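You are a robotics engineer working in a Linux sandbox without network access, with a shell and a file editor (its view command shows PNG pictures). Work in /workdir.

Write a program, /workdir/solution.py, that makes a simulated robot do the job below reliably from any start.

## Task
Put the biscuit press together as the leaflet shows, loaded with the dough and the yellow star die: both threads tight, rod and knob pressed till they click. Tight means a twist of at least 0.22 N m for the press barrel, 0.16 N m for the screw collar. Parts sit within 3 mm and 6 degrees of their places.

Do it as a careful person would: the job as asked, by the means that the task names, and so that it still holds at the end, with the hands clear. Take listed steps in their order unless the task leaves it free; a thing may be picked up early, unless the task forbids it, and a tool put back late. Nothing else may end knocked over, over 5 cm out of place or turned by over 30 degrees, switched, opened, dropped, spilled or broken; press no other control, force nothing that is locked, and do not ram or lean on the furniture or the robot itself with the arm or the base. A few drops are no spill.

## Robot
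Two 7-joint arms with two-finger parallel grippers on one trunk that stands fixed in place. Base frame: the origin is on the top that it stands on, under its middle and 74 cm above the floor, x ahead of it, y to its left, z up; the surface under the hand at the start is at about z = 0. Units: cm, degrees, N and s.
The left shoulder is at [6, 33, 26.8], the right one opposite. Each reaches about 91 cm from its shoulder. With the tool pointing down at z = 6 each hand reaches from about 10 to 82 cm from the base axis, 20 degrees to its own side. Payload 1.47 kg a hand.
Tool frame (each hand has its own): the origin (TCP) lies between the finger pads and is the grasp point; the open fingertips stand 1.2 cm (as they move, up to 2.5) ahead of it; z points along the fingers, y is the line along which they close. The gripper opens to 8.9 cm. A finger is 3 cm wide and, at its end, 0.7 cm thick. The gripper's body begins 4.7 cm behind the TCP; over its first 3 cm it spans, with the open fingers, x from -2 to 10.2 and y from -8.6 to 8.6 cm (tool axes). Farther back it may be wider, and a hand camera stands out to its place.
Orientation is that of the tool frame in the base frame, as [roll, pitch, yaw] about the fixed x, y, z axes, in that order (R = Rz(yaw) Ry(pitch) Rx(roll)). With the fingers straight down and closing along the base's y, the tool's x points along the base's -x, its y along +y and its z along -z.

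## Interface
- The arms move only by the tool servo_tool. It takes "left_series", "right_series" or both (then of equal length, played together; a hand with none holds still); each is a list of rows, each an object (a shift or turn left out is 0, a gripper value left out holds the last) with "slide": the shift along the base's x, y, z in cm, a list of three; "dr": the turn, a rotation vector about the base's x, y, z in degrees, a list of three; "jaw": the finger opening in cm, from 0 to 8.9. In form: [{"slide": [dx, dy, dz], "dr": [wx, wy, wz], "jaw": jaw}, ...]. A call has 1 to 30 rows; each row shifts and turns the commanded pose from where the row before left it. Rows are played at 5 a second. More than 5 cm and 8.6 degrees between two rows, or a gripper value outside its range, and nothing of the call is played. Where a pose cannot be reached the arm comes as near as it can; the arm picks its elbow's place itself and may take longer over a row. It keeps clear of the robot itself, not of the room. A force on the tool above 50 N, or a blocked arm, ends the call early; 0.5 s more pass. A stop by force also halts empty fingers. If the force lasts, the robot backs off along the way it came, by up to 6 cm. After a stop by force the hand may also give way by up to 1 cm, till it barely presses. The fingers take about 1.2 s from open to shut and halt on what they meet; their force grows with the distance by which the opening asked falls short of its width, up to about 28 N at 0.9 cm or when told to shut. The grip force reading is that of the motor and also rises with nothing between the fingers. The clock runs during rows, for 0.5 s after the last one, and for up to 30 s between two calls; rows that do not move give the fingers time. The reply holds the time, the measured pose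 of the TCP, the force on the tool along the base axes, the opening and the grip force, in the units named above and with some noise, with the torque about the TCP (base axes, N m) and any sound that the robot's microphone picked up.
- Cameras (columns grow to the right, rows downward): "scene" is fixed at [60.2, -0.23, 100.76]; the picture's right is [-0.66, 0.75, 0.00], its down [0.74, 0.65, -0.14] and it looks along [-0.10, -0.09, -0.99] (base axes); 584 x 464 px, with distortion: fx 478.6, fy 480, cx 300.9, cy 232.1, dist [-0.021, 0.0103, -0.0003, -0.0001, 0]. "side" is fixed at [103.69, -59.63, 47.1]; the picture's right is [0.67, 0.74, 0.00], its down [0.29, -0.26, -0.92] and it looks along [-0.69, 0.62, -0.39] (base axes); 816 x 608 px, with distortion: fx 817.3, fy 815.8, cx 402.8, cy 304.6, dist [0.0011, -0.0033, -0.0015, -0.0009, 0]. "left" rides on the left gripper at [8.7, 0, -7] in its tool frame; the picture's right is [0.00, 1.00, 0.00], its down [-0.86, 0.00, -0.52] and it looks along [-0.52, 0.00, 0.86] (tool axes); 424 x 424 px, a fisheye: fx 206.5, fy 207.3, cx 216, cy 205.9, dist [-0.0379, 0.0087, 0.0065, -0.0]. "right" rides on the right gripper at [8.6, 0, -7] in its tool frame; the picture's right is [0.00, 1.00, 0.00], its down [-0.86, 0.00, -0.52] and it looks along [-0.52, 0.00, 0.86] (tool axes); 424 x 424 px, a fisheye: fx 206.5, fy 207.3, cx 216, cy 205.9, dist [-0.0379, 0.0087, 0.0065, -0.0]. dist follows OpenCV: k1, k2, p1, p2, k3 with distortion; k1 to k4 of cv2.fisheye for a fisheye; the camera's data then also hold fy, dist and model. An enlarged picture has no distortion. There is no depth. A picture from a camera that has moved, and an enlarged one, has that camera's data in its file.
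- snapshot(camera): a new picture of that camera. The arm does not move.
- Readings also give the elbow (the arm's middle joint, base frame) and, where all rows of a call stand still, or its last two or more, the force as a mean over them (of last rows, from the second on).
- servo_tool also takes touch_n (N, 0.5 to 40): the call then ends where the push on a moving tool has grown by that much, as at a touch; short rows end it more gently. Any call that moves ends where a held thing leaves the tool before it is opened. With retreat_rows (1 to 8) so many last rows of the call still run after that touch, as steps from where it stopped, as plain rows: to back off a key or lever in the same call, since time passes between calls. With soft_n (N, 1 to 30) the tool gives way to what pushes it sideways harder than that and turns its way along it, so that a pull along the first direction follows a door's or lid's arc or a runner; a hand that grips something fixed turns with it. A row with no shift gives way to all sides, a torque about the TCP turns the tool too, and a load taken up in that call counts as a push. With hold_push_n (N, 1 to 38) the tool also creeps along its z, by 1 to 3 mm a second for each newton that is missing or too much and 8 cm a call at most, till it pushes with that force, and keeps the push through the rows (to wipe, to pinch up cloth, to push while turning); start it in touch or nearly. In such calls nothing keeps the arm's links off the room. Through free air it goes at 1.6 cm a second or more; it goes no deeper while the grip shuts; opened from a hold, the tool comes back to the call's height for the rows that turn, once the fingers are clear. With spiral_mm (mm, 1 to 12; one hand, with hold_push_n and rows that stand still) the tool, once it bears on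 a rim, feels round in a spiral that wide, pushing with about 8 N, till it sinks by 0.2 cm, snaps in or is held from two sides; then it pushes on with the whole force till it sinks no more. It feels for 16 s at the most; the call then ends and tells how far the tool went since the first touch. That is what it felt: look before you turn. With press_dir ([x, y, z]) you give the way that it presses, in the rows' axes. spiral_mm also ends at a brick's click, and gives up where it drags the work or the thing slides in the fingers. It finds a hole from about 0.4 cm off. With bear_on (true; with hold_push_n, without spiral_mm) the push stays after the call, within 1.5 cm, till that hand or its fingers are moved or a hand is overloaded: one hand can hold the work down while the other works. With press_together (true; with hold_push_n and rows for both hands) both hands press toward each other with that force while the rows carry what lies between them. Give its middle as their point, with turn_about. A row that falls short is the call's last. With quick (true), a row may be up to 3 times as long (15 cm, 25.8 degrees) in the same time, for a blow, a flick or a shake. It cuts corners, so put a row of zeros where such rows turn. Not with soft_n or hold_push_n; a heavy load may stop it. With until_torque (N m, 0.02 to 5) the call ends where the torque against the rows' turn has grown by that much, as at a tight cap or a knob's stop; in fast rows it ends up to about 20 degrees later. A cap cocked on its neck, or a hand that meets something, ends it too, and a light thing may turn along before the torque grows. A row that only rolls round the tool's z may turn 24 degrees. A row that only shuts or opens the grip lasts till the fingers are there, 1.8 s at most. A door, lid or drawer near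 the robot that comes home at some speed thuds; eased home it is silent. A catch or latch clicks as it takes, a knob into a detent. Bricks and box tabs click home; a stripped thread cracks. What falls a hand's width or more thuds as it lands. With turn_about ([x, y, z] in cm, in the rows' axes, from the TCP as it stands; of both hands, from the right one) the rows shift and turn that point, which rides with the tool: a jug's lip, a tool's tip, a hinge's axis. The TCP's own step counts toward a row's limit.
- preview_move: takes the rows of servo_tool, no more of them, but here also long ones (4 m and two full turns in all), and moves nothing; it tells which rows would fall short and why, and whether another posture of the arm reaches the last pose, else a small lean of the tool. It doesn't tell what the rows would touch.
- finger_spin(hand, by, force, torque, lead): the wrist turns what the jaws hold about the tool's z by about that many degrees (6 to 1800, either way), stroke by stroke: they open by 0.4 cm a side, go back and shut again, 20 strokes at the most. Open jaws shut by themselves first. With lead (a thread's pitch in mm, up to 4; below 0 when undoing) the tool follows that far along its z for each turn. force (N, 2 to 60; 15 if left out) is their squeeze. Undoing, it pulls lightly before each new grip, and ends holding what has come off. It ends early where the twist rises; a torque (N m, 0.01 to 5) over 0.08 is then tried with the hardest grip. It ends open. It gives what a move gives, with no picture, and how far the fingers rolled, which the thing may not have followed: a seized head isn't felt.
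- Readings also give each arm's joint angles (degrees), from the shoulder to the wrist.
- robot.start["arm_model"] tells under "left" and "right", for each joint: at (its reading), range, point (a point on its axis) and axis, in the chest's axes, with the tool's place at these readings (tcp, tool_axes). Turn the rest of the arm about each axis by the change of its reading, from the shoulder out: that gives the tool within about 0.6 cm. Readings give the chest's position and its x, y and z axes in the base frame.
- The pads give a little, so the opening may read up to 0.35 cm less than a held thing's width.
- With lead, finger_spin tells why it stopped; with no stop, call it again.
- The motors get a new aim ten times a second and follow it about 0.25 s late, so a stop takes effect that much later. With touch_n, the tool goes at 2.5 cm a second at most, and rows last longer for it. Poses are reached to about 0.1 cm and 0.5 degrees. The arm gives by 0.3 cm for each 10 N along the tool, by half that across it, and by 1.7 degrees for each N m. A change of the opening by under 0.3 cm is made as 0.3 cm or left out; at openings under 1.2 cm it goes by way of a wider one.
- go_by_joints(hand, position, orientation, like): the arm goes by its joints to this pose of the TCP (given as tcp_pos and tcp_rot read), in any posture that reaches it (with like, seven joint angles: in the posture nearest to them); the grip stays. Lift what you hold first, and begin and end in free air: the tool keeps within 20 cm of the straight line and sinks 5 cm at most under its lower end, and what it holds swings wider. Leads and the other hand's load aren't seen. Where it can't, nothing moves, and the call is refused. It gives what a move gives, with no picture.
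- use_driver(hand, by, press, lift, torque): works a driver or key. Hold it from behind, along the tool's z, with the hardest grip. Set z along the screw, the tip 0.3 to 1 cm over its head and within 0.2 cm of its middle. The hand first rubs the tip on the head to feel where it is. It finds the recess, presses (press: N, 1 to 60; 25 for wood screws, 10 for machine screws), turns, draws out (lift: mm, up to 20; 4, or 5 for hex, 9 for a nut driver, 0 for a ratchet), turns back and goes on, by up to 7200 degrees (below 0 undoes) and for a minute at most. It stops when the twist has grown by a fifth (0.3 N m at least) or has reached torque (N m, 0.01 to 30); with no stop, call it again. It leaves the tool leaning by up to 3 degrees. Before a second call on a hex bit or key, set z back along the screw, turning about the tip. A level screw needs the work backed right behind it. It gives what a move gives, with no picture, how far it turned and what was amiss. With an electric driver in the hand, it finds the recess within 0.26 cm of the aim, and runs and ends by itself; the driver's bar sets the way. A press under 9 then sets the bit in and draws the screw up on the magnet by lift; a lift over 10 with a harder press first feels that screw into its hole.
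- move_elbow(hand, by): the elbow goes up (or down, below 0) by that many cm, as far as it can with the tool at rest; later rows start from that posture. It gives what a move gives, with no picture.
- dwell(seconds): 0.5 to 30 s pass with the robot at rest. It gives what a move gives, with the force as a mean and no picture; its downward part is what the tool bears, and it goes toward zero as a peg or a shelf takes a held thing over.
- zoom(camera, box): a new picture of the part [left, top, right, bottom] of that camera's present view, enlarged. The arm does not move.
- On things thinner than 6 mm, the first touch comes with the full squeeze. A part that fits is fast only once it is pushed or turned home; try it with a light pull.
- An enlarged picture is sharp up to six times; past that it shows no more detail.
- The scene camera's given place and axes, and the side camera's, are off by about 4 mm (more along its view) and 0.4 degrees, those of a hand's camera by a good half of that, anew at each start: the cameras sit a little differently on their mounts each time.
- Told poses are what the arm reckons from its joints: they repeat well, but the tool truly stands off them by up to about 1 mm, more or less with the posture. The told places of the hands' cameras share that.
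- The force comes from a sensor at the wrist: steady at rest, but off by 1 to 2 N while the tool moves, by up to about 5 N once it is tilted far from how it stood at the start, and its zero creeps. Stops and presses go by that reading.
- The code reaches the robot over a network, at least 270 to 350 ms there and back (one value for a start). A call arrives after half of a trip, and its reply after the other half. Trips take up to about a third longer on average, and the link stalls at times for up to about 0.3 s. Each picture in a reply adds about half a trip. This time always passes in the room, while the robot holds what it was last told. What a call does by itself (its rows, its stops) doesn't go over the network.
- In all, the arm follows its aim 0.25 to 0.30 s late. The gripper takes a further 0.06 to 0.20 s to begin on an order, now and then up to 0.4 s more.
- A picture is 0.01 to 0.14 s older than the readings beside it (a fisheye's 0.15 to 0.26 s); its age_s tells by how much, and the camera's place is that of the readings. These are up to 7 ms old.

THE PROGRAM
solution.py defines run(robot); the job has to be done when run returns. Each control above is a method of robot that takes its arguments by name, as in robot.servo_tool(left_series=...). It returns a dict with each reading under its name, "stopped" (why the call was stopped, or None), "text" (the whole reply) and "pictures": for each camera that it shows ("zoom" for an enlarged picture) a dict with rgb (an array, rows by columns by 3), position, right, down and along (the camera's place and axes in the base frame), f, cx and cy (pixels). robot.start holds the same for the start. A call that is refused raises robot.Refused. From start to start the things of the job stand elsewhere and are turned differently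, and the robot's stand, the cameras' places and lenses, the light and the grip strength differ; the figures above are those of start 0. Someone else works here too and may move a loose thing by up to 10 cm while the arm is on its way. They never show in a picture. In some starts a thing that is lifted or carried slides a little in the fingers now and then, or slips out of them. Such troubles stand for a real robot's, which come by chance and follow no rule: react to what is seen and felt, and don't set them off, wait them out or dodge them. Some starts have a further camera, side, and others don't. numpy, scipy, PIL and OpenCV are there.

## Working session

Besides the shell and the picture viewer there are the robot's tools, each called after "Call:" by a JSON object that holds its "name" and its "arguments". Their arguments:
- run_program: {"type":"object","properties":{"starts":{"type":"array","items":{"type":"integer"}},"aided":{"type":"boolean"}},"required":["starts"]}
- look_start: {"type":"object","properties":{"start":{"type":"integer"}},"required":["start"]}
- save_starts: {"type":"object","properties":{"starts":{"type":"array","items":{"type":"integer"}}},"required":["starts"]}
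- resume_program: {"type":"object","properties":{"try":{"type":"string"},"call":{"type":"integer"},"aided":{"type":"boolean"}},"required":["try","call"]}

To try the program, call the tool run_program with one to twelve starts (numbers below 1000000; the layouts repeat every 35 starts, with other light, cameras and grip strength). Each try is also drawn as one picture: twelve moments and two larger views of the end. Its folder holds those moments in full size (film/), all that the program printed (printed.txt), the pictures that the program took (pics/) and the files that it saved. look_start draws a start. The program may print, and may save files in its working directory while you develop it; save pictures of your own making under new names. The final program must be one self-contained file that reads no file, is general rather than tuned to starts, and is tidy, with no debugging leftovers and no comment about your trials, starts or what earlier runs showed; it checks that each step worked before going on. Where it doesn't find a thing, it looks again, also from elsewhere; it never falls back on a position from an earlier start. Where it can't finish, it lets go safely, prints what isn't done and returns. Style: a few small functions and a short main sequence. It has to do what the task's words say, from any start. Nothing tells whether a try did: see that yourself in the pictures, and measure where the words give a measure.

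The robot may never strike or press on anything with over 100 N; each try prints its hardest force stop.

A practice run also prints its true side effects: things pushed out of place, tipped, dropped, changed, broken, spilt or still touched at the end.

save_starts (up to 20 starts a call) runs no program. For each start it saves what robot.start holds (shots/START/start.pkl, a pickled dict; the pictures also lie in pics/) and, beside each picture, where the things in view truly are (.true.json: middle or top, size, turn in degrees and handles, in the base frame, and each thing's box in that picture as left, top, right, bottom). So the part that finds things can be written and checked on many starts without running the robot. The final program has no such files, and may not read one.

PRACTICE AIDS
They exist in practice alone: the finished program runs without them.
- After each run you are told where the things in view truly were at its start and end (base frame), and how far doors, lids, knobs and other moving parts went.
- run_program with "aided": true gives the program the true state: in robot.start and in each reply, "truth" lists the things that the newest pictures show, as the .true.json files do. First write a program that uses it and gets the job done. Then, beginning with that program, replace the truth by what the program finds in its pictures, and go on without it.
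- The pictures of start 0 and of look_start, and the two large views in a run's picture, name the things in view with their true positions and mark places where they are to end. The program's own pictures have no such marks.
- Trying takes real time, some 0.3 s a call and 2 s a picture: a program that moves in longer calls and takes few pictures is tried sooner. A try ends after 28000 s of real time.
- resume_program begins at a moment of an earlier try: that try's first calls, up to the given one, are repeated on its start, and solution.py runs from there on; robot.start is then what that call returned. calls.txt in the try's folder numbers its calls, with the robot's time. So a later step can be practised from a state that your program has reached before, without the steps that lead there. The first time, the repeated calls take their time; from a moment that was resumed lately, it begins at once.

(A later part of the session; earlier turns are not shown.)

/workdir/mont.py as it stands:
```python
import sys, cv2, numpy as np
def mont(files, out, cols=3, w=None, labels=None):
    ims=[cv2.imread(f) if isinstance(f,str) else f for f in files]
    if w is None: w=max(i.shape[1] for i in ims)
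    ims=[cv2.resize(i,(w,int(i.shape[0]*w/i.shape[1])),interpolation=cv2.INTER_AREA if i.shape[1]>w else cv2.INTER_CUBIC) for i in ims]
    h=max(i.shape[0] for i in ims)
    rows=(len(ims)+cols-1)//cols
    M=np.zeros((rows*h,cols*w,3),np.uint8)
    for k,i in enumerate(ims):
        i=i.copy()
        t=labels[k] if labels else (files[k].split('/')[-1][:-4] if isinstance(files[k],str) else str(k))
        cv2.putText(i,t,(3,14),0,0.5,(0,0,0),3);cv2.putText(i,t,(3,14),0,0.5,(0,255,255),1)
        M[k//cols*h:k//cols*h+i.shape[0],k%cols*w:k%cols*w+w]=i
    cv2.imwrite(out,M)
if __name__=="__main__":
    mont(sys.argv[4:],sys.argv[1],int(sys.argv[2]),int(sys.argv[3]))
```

```bash
cd /workdir && cat p2_see.py
```

```text
# ---------------------------------------------------------------- seeing

# Each colour is bounded by lines p * violet + q * cool > limit, measured from the table's own tint.
COLOURS = {
    "red": [(1, 0, .35), (0, -1, 0)],
    "pink": [(1, 0, .28), (0, 1, .04), (.8, -1, 0)],
    "blue": [(0, 1, .62)],
    "yellow": [(-1, 0, .3)],
    "dough": [(-3, 0, .15), (1, 0, -.3)],
    "white": [(0, 1, .3), (0, -1, -.62), (-1, 0, -.3)],
    "metal": [(0, 1, .27), (-1, 0, -.35)],
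    "coil": [(2, 1, .36), (-1, 0, -.35)],
    "wood": [(0, -1, -.2), (0, 1, -.2), (1, 0, -.12), (-1, 0, -.12)],
    "board": [(0, 2, .15), (0, -1, -.28)],
}
TABLE = np.array([(8, -58, -1), (70, 52, 9)])    # where things may be
WAYS = 8                                        # edge directions told apart
LAYER = {colour: WAYS + k for k, colour in enumerate(COLOURS)}


def chroma(rgb):
    r, g, b = np.log(rgb + 4).transpose(2, 0, 1)
    return np.array([r + b - 2 * g, b - r])


def table_tint(rgb):
    violet, cool = chroma(cv2.GaussianBlur(rgb.astype(np.float32), (0, 0), 1.5))
    wood = (abs(violet + .13) < .12) & (abs(cool + .5) < .25)
    return np.array([np.median(violet[wood]), np.percentile(cool[wood], 40)])


def colour_map(rgb, tint, name, scale):
    violet, cool = chroma(rgb) - tint[:, None, None]
    margin = np.min([p * violet + q * cool - limit for p, q, limit in COLOURS[name]], axis=0)
    share = (.5 + margin / .16).clip(0, 1).astype(np.float32)
    if name == "coil" and scale > 8:            # grey and finely striped, with the gaps filled in
        disc = cv2.getStructuringElement(cv2.MORPH_ELLIPSE, (int(.5 * scale + 1.5) | 1,) * 2)
        shade = np.log(rgb + 8)
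        stripes = np.linalg.norm(shade - cv2.GaussianBlur(shade, (0, 0), max(.06 * scale, 1.2)), axis=2)
        share, stripes = (cv2.morphologyEx(m, cv2.MORPH_CLOSE, disc) for m in (share, stripes))
        share = np.minimum(share, (cv2.morphologyEx(stripes, cv2.MORPH_OPEN, disc) * 14 - .5).clip(0))
    return share


class View:
    """An undistorted picture of what lies round a point, and what hides things in it."""

    def __init__(self, picture, tint, point, screens=(), slack=(.03, .03)):
        self.axes = np.array([picture["right"], picture["down"], picture["along"]])
        self.eye, self.f = np.array(picture["position"]), picture["f"]
        self.centre = np.array([picture["cx"], picture["cy"]])
        self.screens, self.slack = screens, np.array(slack)
        self.scale = self.f / (self.axes[2] @ (point - self.eye))
        self.rgb = cv2.GaussianBlur(picture["rgb"].astype(np.float32), (0, 0), .7)
        self.shrink = min(1, 10 / self.scale)
        self.coil = colour_map(self.rgb, tint, "coil", self.scale)
        small, coil = (cv2.GaussianBlur(cv2.resize(m, None, fx=self.shrink, fy=self.shrink,
                                                   interpolation=cv2.INTER_AREA), (0, 0), .5)
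                       for m in (self.rgb, self.coil))
        gx, gy = (cv2.Sobel(np.log(small + 8), -1, *k) / 8 for k in ((1, 0), (0, 1)))
        ways = [np.linalg.norm(gx * np.cos(a) + gy * np.sin(a), axis=2) for a in np.arange(WAYS) * np.pi / WAYS]
        ways = (ways - .6 * np.roll(ways, WAYS // 2, axis=0)).clip(0) ** 2
        hues = [coil if c == "coil" else colour_map(small, tint, c, 0) for c in COLOURS]
        self.layers = np.array([*(ways / (ways + .035 ** 2)), *hues], np.float32)

    def pixels(self, points):
        local = (points - self.eye) @ self.axes.T
        return self.f * local[..., :2] / local[..., 2:] + self.centre

    def rays(self, pixels):
        return np.c_[(pixels - self.centre) / self.f, np.ones(len(pixels))] @ self.axes

    def at_height(self, pixels, z):
        rays = self.rays(np.atleast_2d(pixels))
        return self.eye + rays * (z - self.eye[2]) / rays[:, 2:]

    def shows(self, points, screens):
        """Which of the points are in the picture with none of the screens in front of them."""
        pixels = self.pixels(points)
        shown = ((pixels > 2) & (pixels < np.array(self.rgb.shape[1::-1]) - 3)).all(1)
        for thing in screens:
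            shown &= thing.cast(self.eye, points - self.eye)[0] > 1 - .06 * self.scale / self.f
        return shown

    def before(self, thing):
        """The other things that may stand in front of this one."""
        sight = unit(thing.middle - self.eye)
        return [other for other in self.screens if other.shape is not thing.shape and
                np.linalg.norm(np.cross(other.middle - self.eye, sight)) < other.shape.reach + thing.shape.reach]

    def table_top(self):
        """The outline, in pixels, of all the wood that the picture shows."""
        wood = cv2.erode(np.uint8(self.layers[LAYER["wood"]] > .5), np.ones((7, 7)))
        _, labels, stats, _ = cv2.connectedComponentsWithStats(cv2.dilate(wood, np.ones((7, 7))))
        large = np.flatnonzero(stats[:, cv2.CC_STAT_AREA] > wood.sum() / 10)
        pixels = cv2.findNonZero(np.uint8(np.isin(labels, large) & (labels > 0)))
        return np.zeros((1, 2)) if pixels is None else cv2.convexHull(pixels)[:, 0] / self.shrink

    def edges(self, thing, step):
        """The thing's visible edge points, their pixels and the edges' normals in the picture."""
        points, tangents = thing.shape.edges(to_local(thing.pose, self.eye), step)
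        points, tangents = to_world(thing.pose, points), tangents @ thing.pose[:3, :3].T
        shown = self.shows(points, [thing, *self.before(thing)])
        pixels = self.pixels(points[shown])
        normals = (self.pixels(points[shown] + .01 * tangents[shown]) - pixels) @ [[0, 1], [-1, 0]]
        return points[shown], pixels, normals / (np.linalg.norm(normals, axis=1)[:, None] + 1e-9)

    def match(self, thing, within=0.0):
        """The thing slid level, by that many cm at most, to where it looks most like the picture."""
        shape, home = thing.shape, self.pixels(thing.middle)
        _, rim, normals = self.edges(thing, shape.reach / 8)
        way = np.round(np.arctan2(normals[:, 1], normals[:, 0]) * WAYS / np.pi).astype(int) % WAYS
        grid = home + (np.mgrid[-13:14, -13:14].reshape(2, -1).T * shape.reach / 11
                       * self.f / (self.axes[2] @ (thing.middle - self.eye)))
        depth, colour = thing.cast(self.eye, self.rays(grid))
        inside = np.isfinite(depth)
        beside = cv2.dilate(inside.reshape(27, 27).astype(np.uint8), np.ones((3, 3))).ravel() > inside
        depth[~inside] = self.axes[2] @ (thing.middle - self.eye)
        shown = self.shows(self.eye + self.rays(grid) * depth[:, None], self.before(thing))
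        tinted = inside & shown & (colour != "any")
        if len(rim) < 8:
            return Thing(shape, thing.pose)
        span = int(within * self.scale * self.shrink)
        steps = np.mgrid[-span:span + 1, -span:span + 1].reshape(2, -1).T

        def mean(layer, pixels, default=0.0):
            u, v = np.round((pixels.T + .5) * self.shrink - .5).astype(int)
            height, width = self.layers.shape[1:]
            index = ((layer * height + v) * width + u)[:, None] + steps @ [1, width]
            return (self.layers.take(index, mode="clip").sum(0) + 2 * default) / (len(u) + 2)

        hue = (mean(np.array([LAYER[c] for c in colour[tinted]], int), grid[tinted], .7)
               - .6 * mean(LAYER[shape.colour], grid[beside & shown]))
        edge = hue if shape.colour == "coil" else mean(way, rim)
        scores = np.sqrt(edge.clip(0) * hue.clip(0)) * min(1, 2 * shown[inside].mean() if inside.any() else 0)
        best = scores.argmax()
        place = self.at_height(home + steps[best] / self.shrink, thing.middle[2])[0]
        return Thing(shape, shift(place - thing.middle) @ thing.pose, float(scores[best]))

    def misfit(self, thing, within):
        """For each edge point: how far off the picture's edge lies, and how much that counts."""
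        points, pixels, normals = self.edges(thing, thing.shape.reach / 20)
        if len(points) == 0:
            return points, pixels, normals, np.zeros(0), np.zeros(0)
        image = 5 * self.coil if thing.shape.colour == "coil" else np.sqrt(self.rgb)
        span = max(within * self.scale, 2.0)
        offsets = np.linspace(-span, span, 21)
        ahead, behind = (cv2.remap(image, np.float32(pixels[:, None] + (offsets + s)[:, None] * normals[:, None]),
                                   None, cv2.INTER_LINEAR, borderMode=cv2.BORDER_REPLICATE)
                         for s in np.array([1, -1]) * max(span / 10, 1))
        contrast = np.linalg.norm(np.atleast_3d(ahead - behind), axis=2)
        peak = (contrast[:, 1:-1] >= np.maximum(contrast[:, :-2], contrast[:, 2:])) * contrast[:, 1:-1]
        best = (np.sqrt(peak) * np.exp(-(offsets[1:-1] / span) ** 2)).argmax(1)
        before, top, after = (contrast[np.arange(len(best)), best + k] for k in range(3))
        fine = ((after - before) / (2 * (2 * top - before - after) + 1e-6)).clip(-1, 1)
        off, noise = offsets[best + 1] + fine * span / 10, max(span / 3, .7)
        sure = 1 - 1 / (1 + (peak.max(1).clip(None, top) / .5) ** 2)
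        return points, pixels, normals, off, np.sqrt(sure / (noise ** 2 + off ** 2) * min(1, 100 / len(off)))

    def offset(self, thing, within):
        """Like misfit, for the thing as a whole."""
        found, home = self.match(thing, within), self.pixels(thing.middle)
        weight = np.full(2, found.score * 10 / self.scale)
        return np.tile(thing.middle, (2, 1)), np.tile(home, (2, 1)), np.eye(2), self.pixels(found.middle) - home, weight


def fit(thing, views, loose=(1, 1, 1, 15, 15, 15), within=.5):
    """The thing shifted and turned so that its edges lie on those of all the views.

    Each view may be off sideways, downward and in scale by its own slack.
    """
    sigma = np.r_[loose, np.ravel([[*view.slack, .015] for view in views])]
    state, first = np.zeros(len(sigma)), thing
    for span in [None, *np.geomspace(max(.4, thing.shape.reach / 14), .08, 8)]:
        rows, gaps = [np.diag(1 / sigma)], [-state / sigma]
        for k, view in enumerate(views):
            own = slice(6 + 3 * k, 9 + 3 * k)
            slips = np.c_[view.axes[:2].T, view.eye - thing.middle]
            seen = thing.moved(shift(slips @ state[own]))
            points, pixels, normals, off, weight = view.misfit(seen, span) if span else view.offset(seen, within)
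            pull = np.c_[normals * view.f, -((pixels - view.centre) * normals).sum(1)] @ view.axes
            pull /= (points - view.eye) @ view.axes[2:].T
            row = np.zeros((len(points), len(sigma)))
            row[:, :6], row[:, own] = np.c_[pull, np.radians(np.cross(points - seen.middle, pull))], pull @ slips
            rows.append(row * weight[:, None])
            gaps.append(off * weight)
        state += np.linalg.lstsq(np.vstack(rows), np.concatenate(gaps), rcond=None)[0]
        thing = first.moved(shift(state[:3]) @ turn(state[3:6], first.middle))
    thing.score = np.mean([view.match(thing.moved(shift(slip[:2] @ view.axes[:2])), .11).score
                           for view, slip in zip(views, state[6:].reshape(-1, 3))])
    return thing


def polish(thing, view, steps=(8, 4)):
    """The thing swung about its middle, and slid a little, for as long as it matches better."""
    thing = view.match(thing, .5)
    pivots = [Z] if isinstance(thing.shape, Box) else thing.pose.T[:2, :3]
    for step in steps:
        for _ in range(4):
            best = max((view.match(thing.moved(turn(sign * step * pivot, thing.middle)), .4)
                        for pivot in pivots for sign in (-1, 1)), key=lambda t: t.score)
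            if best.score < thing.score + .005:
                break
            thing = best
    return thing


def lowest(thing):
    r, z = thing.shape.corners.T
    return thing.foot[2] + (z * thing.axis[2] - r * np.hypot(*thing.axis[:2])).min()


def rest_poses(name, shape, floor):
    """Every way in which the thing may rest on a surface at that height."""
    if name == "leaflet":
        return [Thing(shape, turn(a * Z) @ turn(60.5 * Y)) for a in range(-9, 10, 3)]
    if isinstance(shape, Box):
        return [Thing(shape, turn(a * Z)) for a in range(-28, 29, 4)]
    things = [Thing(shape, frame(0 * Z, heading(a, tilt))) for tilt in RESTS.get(name, (0,))
              for a in range(0, 360, 15 if tilt % 180 else 360)]
    return [thing.moved(shift(Z * (floor - lowest(thing)))) for thing in things]


def blobs(view, shape, count=6):
    """The pixels where the shape's colour gathers most on the table."""
    share = view.layers[LAYER[shape.colour]]
    pixels = (np.mgrid[:share.shape[0], :share.shape[1]][::-1].reshape(2, -1).T + .5) / view.shrink - .5
    places = view.at_height(pixels, 1.5)
    top = cv2.fillConvexPoly(np.zeros(share.shape), np.int32(view.table_top() * view.shrink), 1).ravel()
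    within = top * ((places > TABLE[0]) & (places < TABLE[1])).all(1)
    within[within > 0] = view.shows(places[within > 0], view.screens if isinstance(shape, Round) else ())
    size = getattr(shape, "radius", shape.reach / 1.5) * view.scale * view.shrink
    share = cv2.GaussianBlur(share * within.reshape(share.shape), (0, 0), .6 * size)
    peaks = np.flatnonzero((share == cv2.dilate(share, np.ones((int(size) + 2,) * 2))) & (share > .1))
    return pixels[peaks[np.argsort(-share.flat[peaks])[:count]]]


def search(name, shape, view, pixel):
    """The thing in each of its rest poses with its colour about that pixel, the best match first."""
    found = []
    for thing in rest_poses(name, shape, 2.0 if "die" in name else .5):
        mark = to_world(thing.pose, shape.mark)
        found.append(view.match(thing.moved(shift(view.at_height(pixel, mark[2])[0] - mark)), 1 + shape.reach / 4))
    return sorted(found, key=lambda thing: -thing.score)


def recognise(name, shape, views, point):
    """The thing with its colour near that point, fitted to the views in whichever way it may lie."""
    found, tried = search(name, shape, views[-1], views[-1].pixels(point)), []
    for thing in found:
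        if len(tried) < 3 and thing.score > found[0].score - .25 and all(angle(thing.axis, t.axis) > 40 for t in tried):
            tried.append(thing)
    fits = [fit(polish(thing, views[-1]), views, (1, 1, .7, 10, 10, 10)) for thing in tried]
    return max(fits, key=lambda thing: thing.score + .02 * thing.axis[2])


def find_flat(name, view):
    """Fits of the leaflet or a board, one for each patch of its colour."""
    shape, found = SHAPES[name], []
    for pixel in blobs(view, shape, 3):
        nearby = [pixel + np.array(step) * view.scale * shape.reach / 3 for step in product((-1, 0, 1), repeat=2)]
        best = max((search(name, shape, view, near)[0] for near in nearby), key=lambda thing: thing.score)
        found.append(fit(polish(best, view, (1,)), [view], (2, 2, .01, .01, .01, 3)))
    return sorted(found, key=lambda thing: -thing.score)
```

```bash
cd /workdir && cat p3_arm.py && cat vt.py && cat dev.py
```

```text
# ---------------------------------------------------------------- the robot's body

SIDE = {"left": 1, "right": -1}
OTHER = {"left": "right", "right": "left"}
WIDE = 8.9
PAD = 1.55                                      # half a finger's width


def fingertip(jaw):
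    """How far the fingertips stand ahead of the TCP at that opening."""
    return np.sqrt(5.47 ** 2 - (jaw / 2 - .95) ** 2) - 3


def gripper(pose, jaw):
    """The gripper as boxes; the first six are its fingers."""
    y, z = jaw / 2, fingertip(jaw)
    boxes = [Box((-PAD, s * (y + a), z - b), (PAD, s * (y + c), z - d)) for s in (-1, 1)
             for a, b, c, d in ((0, 4.4, .7, 0), (.7, 4.4, 1.3, 1.1), (0, 6.5, 2.8, 3.6))]
    boxes += [Box((-2, -y - 4.4, -9), (2.8, y + 4.4, -4.6)), Box((-3.8, -4.5, -15), (3.8, 4.5, -8.5)),
              Box((-5.5, -1.6, -12.3), (-3.2, 1.6, -8.5)), Box((7.5, -1.6, -10.4), (11.1, 1.6, -6.8)),
              Box((3.7, -1, -13), (8.5, 1, -9))]
    return [Thing(box, pose) for box in boxes]


@cache
def gripper_points(jaw):
    return np.vstack([part.shape.edges(step=.6 if k < 6 else 1.5)[0] for k, part in enumerate(gripper(np.eye(4), jaw))])


def clearance(points, things, radii=0.0):
    """The least gap between balls at the points and the table or the things."""
    centre = points.mean(0)
    spread = np.linalg.norm(points - centre, axis=1).max() + np.max(radii) + 4
    near = [t for t in things if np.linalg.norm(t.middle - centre) < spread + t.shape.reach]
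    return min([(points[:, 2] - radii).min()] + [(t.distance(points) - radii).min() for t in near])


class Arm:
    """One arm's kinematics and bulk."""

    def __init__(self, start, hand):
        model = start["arm_model"][hand]
        chest = np.vstack([np.c_[np.transpose(start["chest axes"]), start["chest position"]], [0, 0, 0, 1]])
        self.zero, (self.low, self.high) = np.array(model["at"]), np.transpose(model["range"])
        self.points, self.axes = to_world(chest, model["point"]), np.array(model["axis"]) @ chest[:3, :3].T
        self.tool = chest @ frame(model["tcp"], model["tool_axes"][2], model["tool_axes"][0])

    def forward(self, joints):
        """The tool's pose, and a point and the direction of each joint's axis."""
        turns = Rotation.from_rotvec(self.axes * (joints - self.zero)[:, None], degrees=True).as_matrix()
        pose, points, axes = np.eye(4), [], []
        for point, axis, rotation in zip(self.points, self.axes, turns):
            points.append(pose[:3, :3] @ point + pose[:3, 3])
            axes.append(pose[:3, :3] @ axis)
            pose[:3, :3] = pose[:3, :3] @ rotation
            pose[:3, 3] = points[-1] - pose[:3, :3] @ point
        return pose @ self.tool, np.array(points), np.array(axes)

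    def inverse(self, goal, joints):
        """Joints that reach the goal with the third left as it is, or None."""
        joints = np.array(joints, float)
        for _ in range(25):
            pose, points, axes = self.forward(joints)
            error = np.r_[(goal - pose)[:3, 3] / 30, np.radians(turn_between(pose, goal))]
            if abs(error).max() < .002:
                joints[::2] = (joints[::2] + 180) % 360 - 180
                return joints if (joints > self.low + 6).all() and (joints < self.high - 6).all() else None
            slopes = np.vstack([np.cross(axes, pose[:3, 3] - points).T / 30, axes.T]) * [1, 1, 0, 1, 1, 1, 1]
            step = slopes.T @ np.linalg.solve(slopes @ slopes.T + 1e-4 * np.eye(6), error)
            joints += np.degrees(step) * min(1, .6 / abs(step).max())
        return None

    def balls(self, joints):
        """Centres and radii of balls that cover the links."""
        pose, p, a = self.forward(joints)
        flange = to_world(pose, -18 * Z)
        spine = [p[1], p[2], p[3], p[3] + (p[4] - p[3]) * .3, p[4], p[6], flange]
        links = [np.linspace(start, end, 6) for start, end in zip(spine, spine[1:])]
        bulges = [p[k] + a[k] * np.array([[-6], [6]]) for k in (1, 3, 5)]
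        centres = np.vstack(links + bulges)
        return centres, np.full(len(centres), 5.0)
import time
from dev import *
from mont import mont
exec(open('p1_geo.py').read()); exec(open('p2_see.py').read())
np.set_printoptions(precision=2,suppress=True,linewidth=200)
NAME={"press foot ring":"ring","star die":"die","press barrel":"barrel","chilled dough log":"dough","piston":"piston","plunger rod":"rod","screw collar":"collar","long spring":"spring","palm knob":"knob","flower die":"blue die","heart die":"pink die","die board":"die board","plunger board":"rod board","biscuit press leaflet":"leaflet"}
def undist(p):
    p=dict(p); K=np.array([[p['f'],0,p['cx']],[0,p['fy'],p['cy']],[0,0,1]]); K2=K.copy(); K2[1,1]=p['f']
    p['rgb']=cv2.undistort(p['rgb'],K,np.array(p['dist']),None,K2); return p
def tint_of(p,fish=False):
    C=chroma(cv2.GaussianBlur(p['rgb'].astype(np.float32),(0,0),1.5)).reshape(2,-1)
    w=(abs(C[0]+.13)<.12)&(abs(C[1]+.5)<.25)
    return np.array([np.median(C[0][w]),np.percentile(C[1][w],40)])
def draw(view,things,crop=None,up=1):
    im=cv2.resize(view.rgb.clip(0,255).astype(np.uint8)[:,:,::-1],None,fx=up,fy=up,interpolation=cv2.INTER_CUBIC).copy()
    for t,c in zip(things,[(0,255,0),(255,255,0)]*20):
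        for u in (view.edges(t,t.shape.reach/12)[1]+.5)*up-.5: cv2.circle(im,(int(u[0]*16),int(u[1]*16)),14,c,-1,cv2.LINE_AA,4)
    return im
def placed(shape,middle,axis):
    return Thing(shape,frame(np.array(middle)-unit(axis)*shape.middle[2],axis))
exec(open('p3_arm.py').read())
def rpose(r,h): 
    T=np.eye(4); T[:3,:3]=Rotation.from_euler('xyz',r[h+'_tcp_rot'],degrees=True).as_matrix(); T[:3,3]=r[h+'_tcp_pos']; return T
import json,cv2,numpy as np,glob,pickle
def load(f):
    f=f[:-4] if f.endswith('.png') else f
    c=json.load(open(f+'.json'))
    c={k:(np.array(v,float) if isinstance(v,list) else v) for k,v in c.items()}
    c['rgb']=cv2.imread(f+'.png')[:,:,::-1].copy()
    return c
def truth_of(s):
    d={}
    for f in glob.glob(f'shots/{s}/pics/*.true.json'):
        for t in json.load(open(f))['things']: d[t['name']]=t
    return d
def start_of(s): return pickle.load(open(f'shots/{s}/start.pkl','rb'))
def survey(s):
    D=pickle.load(open(f'runs/012_start{s}/survey.pkl','rb'))
    for d in D: d['pic']['rgb']=cv2.imdecode(d['pic']['rgb'],1)
    return D
SURV=[0,1,2,4,6,8,9,12,13,16,18,19]
DESIGN2: no hand-eye calibration; differential fit own cam (lateral only) + other hand resting as observer. files p1_geo.py p2_see.py p3_arm.py p4_job.py concatenated by mk.sh
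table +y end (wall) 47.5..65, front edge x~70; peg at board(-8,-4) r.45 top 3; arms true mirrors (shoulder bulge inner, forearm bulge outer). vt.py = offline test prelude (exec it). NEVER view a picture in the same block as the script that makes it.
```

```bash
cd /workdir && cat base0.py kin0.py rev0.py st5.py exp0.py; echo ------; tail -n 70 solution.py; cat mont.py; ls runs; ls runs/012_start0 | head; ls start0/pics
```

```text
import numpy as np, cv2, pickle
from scipy.spatial.transform import Rotation as Rot
def unit(v):
    v=np.asarray(v,float); return v/np.linalg.norm(v)
def project(cam,P):
    P=np.asarray(P,float); d=P-cam["position"]
    x,y,z=d@cam["right"],d@cam["down"],d@cam["along"]
    k=cam.get("dist")
    if cam.get("model")=="fisheye":
        r=np.hypot(x,y)+1e-12; t=np.arctan2(r,z)
        s=t*(1+k[0]*t**2+k[1]*t**4+k[2]*t**6+k[3]*t**8)/r
        u,v=x*s,y*s
    else:
        u,v=x/z,y/z
        if k is not None:
            r2=u*u+v*v; g=1+k[0]*r2+k[1]*r2**2+k[4]*r2**3
            u,v=u*g+2*k[2]*u*v+k[3]*(r2+2*u*u), v*g+k[2]*(r2+2*v*v)+2*k[3]*u*v
    return np.stack([cam["f"]*u+cam["cx"],cam.get("fy",cam["f"])*v+cam["cy"]],-1)
class Bot:
    def __init__(s,robot):
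        s.r=robot; s.last=robot.start; s.cams=dict(robot.start["pictures"])
    def call(s,name,**k):
        r=getattr(s.r,name)(**k)
        if "left_tcp_pos" in r: s.last=r
        for c,p in r.get("pictures",{}).items():
            if c!="zoom": s.cams[c]=p
        return r
    def pose(s,h):
        return np.array(s.last[h+"_tcp_pos"]),Rot.from_euler("xyz",s.last[h+"_tcp_rot"],degrees=True).as_matrix()
    def move(s,h,p=None,R=None,jaw=None,step=4.5,ang=8.0,extra=0,**k):
        p0,R0=s.pose(h); p=p0 if p is None else np.array(p,float); R=R0 if R is None else R
        w=np.degrees(Rot.from_matrix(R@R0.T).as_rotvec())
        n=int(max(1,np.ceil(np.linalg.norm(p-p0)/step),np.ceil(np.linalg.norm(w)/ang)))
        row={"slide":list((p-p0)/n),"dr":list(w/n)}
        if jaw is not None: row["jaw"]=jaw
        rows=[row]*n+[{}]*extra
        for i in range(0,len(rows),30):
            r=s.call("servo_tool",**{h+"_series":rows[i:i+30]},**k)
            if r["stopped"]: break
        return r
    def zoom(s,c,P,times=6):
        cam=s.call("snapshot",camera=c)["pictures"][c] if c in("left","right") else s.cams[c]
        u=project(cam,P); H,W=cam["rgb"].shape[:2]
        w,h=W/times/2,H/times/2
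        u=np.clip(u,[w,h],[W-w,H-h])
        return s.call("zoom",camera=c,box=[float(u[0]-w),float(u[1]-h),float(u[0]+w),float(u[1]+h)])
def down(yaw=0,tilt=0):
    """camera on the robot's side at yaw 0; tilt>0 leans the hand toward its camera side"""
    return Rot.from_euler("z",yaw,degrees=True).as_matrix()@Rot.from_euler("y",-tilt,degrees=True).as_matrix()@np.diag([-1.,1,-1])
def truth(r): return {t["name"]:t for t in r["truth"]}
def brief(r,h):
    print(" ",r["time"],h,r[h+"_tcp_pos"],r[h+"_tcp_rot"],"F",r[h+"_ft_force"],"M",r[h+"_moment"],"op",r[h+"_opening"],r[h+"_grip_force"],"stop",(r["stopped"] or "")[:90],
      "|".join(l for l in r["text"].split("\n") if not l.startswith(("left_","right_","chest","time:","stopped in")) and "joints allow" not in l))
def skew(a): return np.array([[0,-a[2],a[1]],[a[2],0,-a[0]],[-a[1],a[0],0.]])
class Arm:
    def __init__(s,start,h):
        m=start["arm_model"][h]; s.h=h
        C=np.array(start["chest axes"]).T; o=np.array(start["chest position"])
        s.at=np.array(m["at"]); s.lo,s.hi=np.array(m["range"]).T
        s.pt=np.array(m["point"])@C.T+o; s.ax=np.array(m["axis"])@C.T; s.ax/=np.linalg.norm(s.ax,axis=1)[:,None]
        s.tcp=C@m["tcp"]+o; s.R=C@np.array(m["tool_axes"]).T
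        s.K=[skew(a) for a in s.ax]; s.K2=[k@k for k in s.K]
    def fk(s,q):
        R=np.eye(3); t=np.zeros(3); P=[];A=[]
        for i,d in enumerate(np.radians(q-s.at)):
            P.append(R@s.pt[i]+t); A.append(R@s.ax[i])
            R=R@(np.eye(3)+np.sin(d)*s.K[i]+(1-np.cos(d))*s.K2[i]); t=P[-1]-R@s.pt[i]
        return R@s.tcp+t,R@s.R,np.array(P),np.array(A)
    def ik(s,p,R,q,pull=0.0,n=60):
        q=np.array(q,float)
        for it in range(n):
            p0,R0,P,A=s.fk(q)
            e=np.r_[(p-p0)/30,Rot.from_matrix(R@R0.T).as_rotvec()]
            J=np.vstack([np.cross(A,p0-P).T/30,A.T])
            Ji=J.T@np.linalg.inv(J@J.T+1e-4*np.eye(6))
            d=Ji@e
            if pull and it<n-10:
                g=-np.array([0,0,1,0,0.2,0,0.2])*np.radians(q); d+=pull*(g-Ji@(J@g))
            elif np.abs(e).max()<1e-3: return q
            d*=min(1,0.5/np.abs(d).max())
            q=np.clip(q+np.degrees(d),s.lo+4,s.hi-4)
        return None
    def posture(s,p,R):
        az=np.degrees(np.arctan2(*(p-R[:,2]*27-s.pt[0])[1::-1]))*s.ax[0][2]
        best=[s.ik(p,R,[az,-10,0,110,0,70,j],0.5) for j in(-120,0,120)]
        best=[q for q in best if q is not None]
        return min(best,key=lambda q:abs(q[2])+.5*abs(q[4])+.5*abs(q[6])) if best else None
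def frame(z,x=(1,0.013,0.007)):
    z=unit(z); y=unit(np.cross(z,x)); return np.c_[np.cross(y,z),y,z]
def hits_solid(prof,P,eye):
    """local points P: does the ray to eye cross the profile?"""
    D=eye-P; a,b=prof[:-1],prof[1:]
    dz=b[:,1]-a[:,1]; dz=np.where(np.abs(dz)<1e-3,1e-3,dz); k=(b[:,0]-a[:,0])/dz
    r0=a[:,0]+k*(P[:,2:]-a[:,1]); r1=k*D[:,2:]
    A=(D[:,:2]**2).sum(1)[:,None]-r1**2; B=(P[:,:2]*D[:,:2]).sum(1)[:,None]-r0*r1; C=(P[:,:2]**2).sum(1)[:,None]-r0**2
    disc=B*B-A*C; s=np.sqrt(np.maximum(disc,0)); hit=np.zeros(len(P),bool)
    L=np.linalg.norm(D,axis=1)[:,None]
    for t in((-B-s)/A,(-B+s)/A):
        u=(P[:,2:]+t*D[:,2:]-a[:,1])/dz
        hit|=((disc>0)&(t*L>0.04)&(t<1)&(u>=0)&(u<=1)).any(1)
    return hit
def edges(prof,eye,step=0.25):
    prof=np.array(prof,float); P=[];T=[];I=[]
    for i,(r,z) in enumerate(prof):
        if r>0:
            a=np.linspace(0,2*np.pi,max(16,int(6.28*r/step)),endpoint=False)
            P.append(np.c_[r*np.cos(a),r*np.sin(a),0*a+z]);T.append(np.c_[-np.sin(a),np.cos(a),0*a]); I+= [i]*len(a)
    rho,az=np.hypot(*eye[:2]),np.arctan2(eye[1],eye[0])
    for i,((r0,z0),(r1,z1)) in enumerate(zip(prof[:-1],prof[1:])):
        if z1-z0>0.2:
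            c=(r0+(r1-r0)/(z1-z0)*(eye[2]-z0))/rho
            if abs(c)<1:
                n=max(2,int((z1-z0)/step)); u=(np.arange(n)+.5)/n
                for a in(az+np.arccos(c),az-np.arccos(c)):
                    A=np.array([r0*np.cos(a),r0*np.sin(a),z0]);B=np.array([r1*np.cos(a),r1*np.sin(a),z1])
                    P.append(A+u[:,None]*(B-A));T.append(np.tile(unit(B-A),(n,1))); I+=[100+i]*n
    P,T=np.vstack(P),np.vstack(T); v=~hits_solid(prof,P,eye)
    return P[v],T[v],np.array(I)[v]
ST={'arm_model': {'left': {'at': [55.61, -22.67, -37.51, 129.57, -14.43, 69.45, -154.49], 'range': [[-175.0, 175.0], [-116.0, 118.0], [-175.0, 175.0], [-3.0, 181.0], [-175.0, 175.0], [-95.0, 178.0], [-175.0, 175.0]], 'point': [[6.0, 33.0, 0.0], [6.0, 33.0, 0.0], [-0.38, 42.32, 27.04], [4.43, 40.95, 28.65], [36.58, 27.77, 23.6], [36.58, 27.77, 23.6], [43.43, 24.49, 13.89]], 'axis': [[0.0, 0.0, -1.0], [0.8252, 0.5649, 0.0], [0.2177, -0.318, -0.9228], [0.3371, 0.9117, -0.2347], [-0.8447, 0.403, 0.3522], [0.4301, 0.9028, -0.0015], [0.0018, 0.0009, 1.0]], 'slides': [False, False, False, False, False, False, False], 'tcp': [43.4, 24.48, -1.09], 'tool_axes': [[-1.0, -0.0007, 0.0018], [-0.0007, 1.0, -0.0009], [-0.0018, -0.0009, -1.0]]}, 'right': {'at': [47.59, -19.48, -10.99, 118.84, -3.74, 80.27, -142.17], 'range': [[-175.0, 175.0], [-116.0, 118.0], [-175.0, 175.0], [-3.0, 181.0], [-175.0, 175.0], [-95.0, 178.0], [-175.0, 175.0]], 'point': [[6.0, -33.0, 0.0], [6.0, -33.0, 0.0], [-0.59, -40.22, 27.63], [3.42, -37.3, 29.34], [31.42, -16.19, 31.22], [31.42, -16.19, 31.22], [37.44, -11.53, 21.52]], 'axis': [[0.0, 0.0, 1.0], [-0.7383, 0.6745, 0.0], [-0.225, -0.2462, 0.9427], [-0.6035, 0.7948, 0.0636], [0.7786, 0.6047, -0.168], [-0.6135, 0.7897, -0.0007], [0.0013, 0.0001, -1.0]], 'slides': [False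, False, False, False, False, False, False], 'tcp': [37.46, -11.53, 6.54], 'tool_axes': [[-1.0, -0.0001, -0.0013], [-0.0001, 1.0, 0.0001], [0.0013, 0.0001, -1.0]]}}, 'chest axes': [[1.0, -0.0004, 0.0], [0.0004, 1.0, 0.0], [0.0, 0.0, 1.0]], 'chest position': [0.0, 0.01, 26.8]}
np.set_printoptions(precision=2,suppress=True,linewidth=170)
SG={"left":1,"right":-1}
def tip(w): return np.sqrt(5.47**2-(w/2-.95)**2)-3.0
class X(Bot):
    def __init__(s,robot):
        super().__init__(robot); s.arm={h:Arm(ST,h) for h in SG}
    def go(s,h,p,R):
        q=s.arm[h].posture(np.array(p,float),R)
        r=s.call("go_by_joints",hand=h,position=[float(a) for a in p],orientation=list(Rot.from_matrix(R).as_euler("xyz",degrees=True)),like=list(q))
        pass
    def T(s,*names):
        t=truth(s.call("snapshot",camera="scene")); t.update(truth(s.call("snapshot",camera="side")))
        for n in names: print("   ",n,[t[n][k] for k in("centre","yaw","tilt")] if n in t else None)
        return t
    def grip(s,h,j): r=s.call("servo_tool",**{h+"_series":[{"jaw":j}]}); brief(r,h); return r
    def rel(s,h,d,**k):
        r=s.move(h,s.pose(h)[0]+d,**k); brief(r,h); return r
    def look(s,P,t=4): s.zoom("side",P,t)
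def hvec(az): return np.array([np.cos(np.radians(az)),np.sin(np.radians(az)),0])
def side_pose(c,az,pitch,z,out=1.3):
    d=hvec(az); return np.array([c[0],c[1],z])+out*d,frame(-d*np.cos(np.radians(pitch))-[0,0,np.sin(np.radians(pitch))],[0,0,1])
def gol(b,h,p,R,q0):
    q=b.arm[h].ik(np.array(p,float),R,q0,.5)
    r=b.call("go_by_joints",hand=h,position=[float(a) for a in p],orientation=list(Rot.from_matrix(R).as_euler("xyz",degrees=True)),like=list(q))
    pass
def show(b,r,*n):
    t=truth(b.call("snapshot",camera="side")); print(r["time"],r["left_tcp_pos"],r["left_ft_force"],r["left_moment"][2],r["right_moment"][2],bool(r["stopped"]),[(t[k]["centre"],t[k]["yaw"],t[k]["tilt"]) for k in n if k in t],[l for l in r["text"].split("\n") if "sound" in l or "click" in l or "crack" in l])
def over(b,h,part,target,dz,z):
    c=b.T()[target]["centre"]; b.move(h,[c[0],c[1],z])
    for i in range(2):
        T=b.T(); d=np.array(T[target]["centre"])-T[part]["centre"]; b.move(h,b.pose(h)[0]+d*[1,1,i]+[0,0,dz*i])
    return np.array(T[target]["centre"])*[1,1,0]
def jaw(b,h,j): return b.call("servo_tool",**{h+"_series":[{"jaw":j}]})
def up(b,h,d): return b.move(h,b.pose(h)[0]+[0,0,d])
def said(r): return [l[:150] for l in r["text"].split("\n") if not l.startswith(("left_","right_","chest","time:")) and "joints allow" not in l]
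------
    return P[v],T[v],np.array(I)[v]
np.set_printoptions(precision=2,suppress=True,linewidth=170)
SG={"left":1,"right":-1}
def tip(w): return np.sqrt(5.47**2-(w/2-.95)**2)-3.0
class X(Bot):
    def __init__(s,robot):
        super().__init__(robot); s.arm={h:Arm(robot.start,h) for h in SG}
    def go(s,h,p,R):
        q=s.arm[h].posture(np.array(p,float),R)
        r=s.call("go_by_joints",hand=h,position=[float(a) for a in p],orientation=list(Rot.from_matrix(R).as_euler("xyz",degrees=True)),like=list(q))
        pass
    def T(s,*names):
        t=truth(s.call("snapshot",camera="scene")); t.update(truth(s.call("snapshot",camera="side")))
        for n in names: print("   ",n,[t[n][k] for k in("centre","yaw","tilt")] if n in t else None)
        return t
    def grip(s,h,j): r=s.call("servo_tool",**{h+"_series":[{"jaw":j}]}); brief(r,h); return r
    def rel(s,h,d,**k):
        r=s.move(h,s.pose(h)[0]+d,**k); brief(r,h); return r
    def look(s,P,t=4): s.zoom("side",P,t)
def hvec(az): return np.array([np.cos(np.radians(az)),np.sin(np.radians(az)),0])
def side_pose(c,az,pitch,z,out=1.3):
    d=hvec(az); return np.array([c[0],c[1],z])+out*d,frame(-d*np.cos(np.radians(pitch))-[0,0,np.sin(np.radians(pitch))],[0,0,1])
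def gol(b,h,p,R,q0):
    q=b.arm[h].ik(np.array(p,float),R,q0,.5)
    r=b.call("go_by_joints",hand=h,position=[float(a) for a in p],orientation=list(Rot.from_matrix(R).as_euler("xyz",degrees=True)),like=list(q))
    pass
def show(b,r,*n):
    t=truth(b.call("snapshot",camera="side")); print(r["time"],r["left_tcp_pos"],r["left_ft_force"],r["left_moment"][2],r["right_moment"][2],bool(r["stopped"]),[(t[k]["centre"],t[k]["yaw"],t[k]["tilt"]) for k in n if k in t],[l for l in r["text"].split("\n") if "sound" in l or "click" in l or "crack" in l])
def over(b,h,part,target,dz,z):
    c=b.T()[target]["centre"]; b.move(h,[c[0],c[1],z])
    for i in range(2):
        T=b.T(); d=np.array(T[target]["centre"])-T[part]["centre"]; b.move(h,b.pose(h)[0]+d*[1,1,i]+[0,0,dz*i])
    return np.array(T[target]["centre"])*[1,1,0]
def jaw(b,h,j): return b.call("servo_tool",**{h+"_series":[{"jaw":j}]})
def up(b,h,d): return b.move(h,b.pose(h)[0]+[0,0,d])
def said(r): return [l[:150] for l in r["text"].split("\n") if not l.startswith(("left_","right_","chest","time:")) and "joints allow" not in l]
import json
def handcam(b,h):
    c=dict(b.r.start["pictures"][h]); s=b.r.start
    p0=np.array(s[h+"_tcp_pos"]); R0=Rot.from_euler("xyz",s[h+"_tcp_rot"],degrees=True).as_matrix(); p,R=b.pose(h); Q=R@R0.T
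    c["position"]=p+Q@(c["position"]-p0)
    for k in("right","down","along"): c[k]=Q@c[k]
    return c
def zoom(b,c,P,rad):
    cam=handcam(b,c) if c in SG else b.cams[c]; H,W=cam["rgb"].shape[:2]
    u=project(cam,P); w=max(W/12,cam["f"]*rad/np.linalg.norm(P-cam["position"])*W/H); hh=w*H/W
    u=np.clip(u,[w,hh],[W-w,H-hh])
    r=b.call("zoom",camera=c,box=[float(u[0]-w),float(u[1]-hh),float(u[0]+w),float(u[1]+hh)]); return r
def run(robot):
    b=X(robot); D=[]; T=truth(robot.start)
    def keep(kind,name,r,c="zoom"):
        T.update(truth(r)); D.append(dict(kind=kind,name=name,pic=r["pictures"][c],truth=dict(T),read={k:v for k,v in r.items() if k.startswith(("left","right"))},last={k:v for k,v in b.last.items() if k.startswith(("left","right"))}))
    for h in SG: b.go(h,[35,38*SG[h],32],down(180))
    keep("scene","all",b.call("snapshot",camera="scene"),"scene")
    names=["press foot ring","star die","press barrel","chilled dough log","piston","plunger rod","screw collar","long spring","palm knob"]
    for n in names: keep("scenezoom",n,zoom(b,"scene",np.array(T[n]["centre"]),8))
    for h in SG:
        for j in(7,2):
            b.move(h,jaw=j,extra=6); p,R=b.pose(h); keep("fingers",h,zoom(b,h,p+R[:,2],5.5))
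        b.move(h,jaw=8.9)
    for n in names:
        h="right" if names.index(n)<4 else "left"
        if n=="piston": b.go("right",[35,-38,32],down(180))
        c=np.array(T[n]["centre"]); z=max(c[2]+12,15)
        for i,yaw in enumerate((140,220)):
            if i==0: b.go(h,[c[0],c[1],z+3],down(yaw))
            b.move(h,[c[0],c[1],z],down(yaw)); keep("close",n,zoom(b,h,c,7.5 if n in("press barrel","plunger rod") else 5.5))
        if n in("press foot ring","star die","screw collar"): keep("fish",n,b.call("snapshot",camera=h),h)
    for d in D: d["pic"]["rgb"]=cv2.imencode(".png",d["pic"]["rgb"])[1]
    pickle.dump(D,open("survey.pkl","wb"))
import sys, cv2, numpy as np
def mont(files, out, cols=3, w=None, labels=None):
    ims=[cv2.imread(f) if isinstance(f,str) else f for f in files]
    if w is None: w=max(i.shape[1] for i in ims)
    ims=[cv2.resize(i,(w,int(i.shape[0]*w/i.shape[1])),interpolation=cv2.INTER_AREA if i.shape[1]>w else cv2.INTER_CUBIC) for i in ims]
    h=max(i.shape[0] for i in ims)
    rows=(len(ims)+cols-1)//cols
    M=np.zeros((rows*h,cols*w,3),np.uint8)
    for k,i in enumerate(ims):
        i=i.copy()
        t=labels[k] if labels else (files[k].split('/')[-1][:-4] if isinstance(files[k],str) else str(k))
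        cv2.putText(i,t,(3,14),0,0.5,(0,0,0),3);cv2.putText(i,t,(3,14),0,0.5,(0,255,255),1)
        M[k//cols*h:k//cols*h+i.shape[0],k%cols*w:k%cols*w+w]=i
    cv2.imwrite(out,M)
if __name__=="__main__":
    mont(sys.argv[4:],sys.argv[1],int(sys.argv[2]),int(sys.argv[3]))
002_start0
003_start0
004_start5
005_start5
006_start5
007_start5
008_start5
009_start5
010_start5
011_start5
012_start0
012_start1
012_start12
012_start13
012_start16
012_start18
012_start19
012_start2
012_start4
012_start6
012_start8
012_start9
calls.txt
film
film.png
pics
printed.txt
solution.py
survey.pkl
000_left.json
000_left.png
000_right.json
000_right.png
000_scene.json
000_scene.png
000_side.json
000_side.png
```

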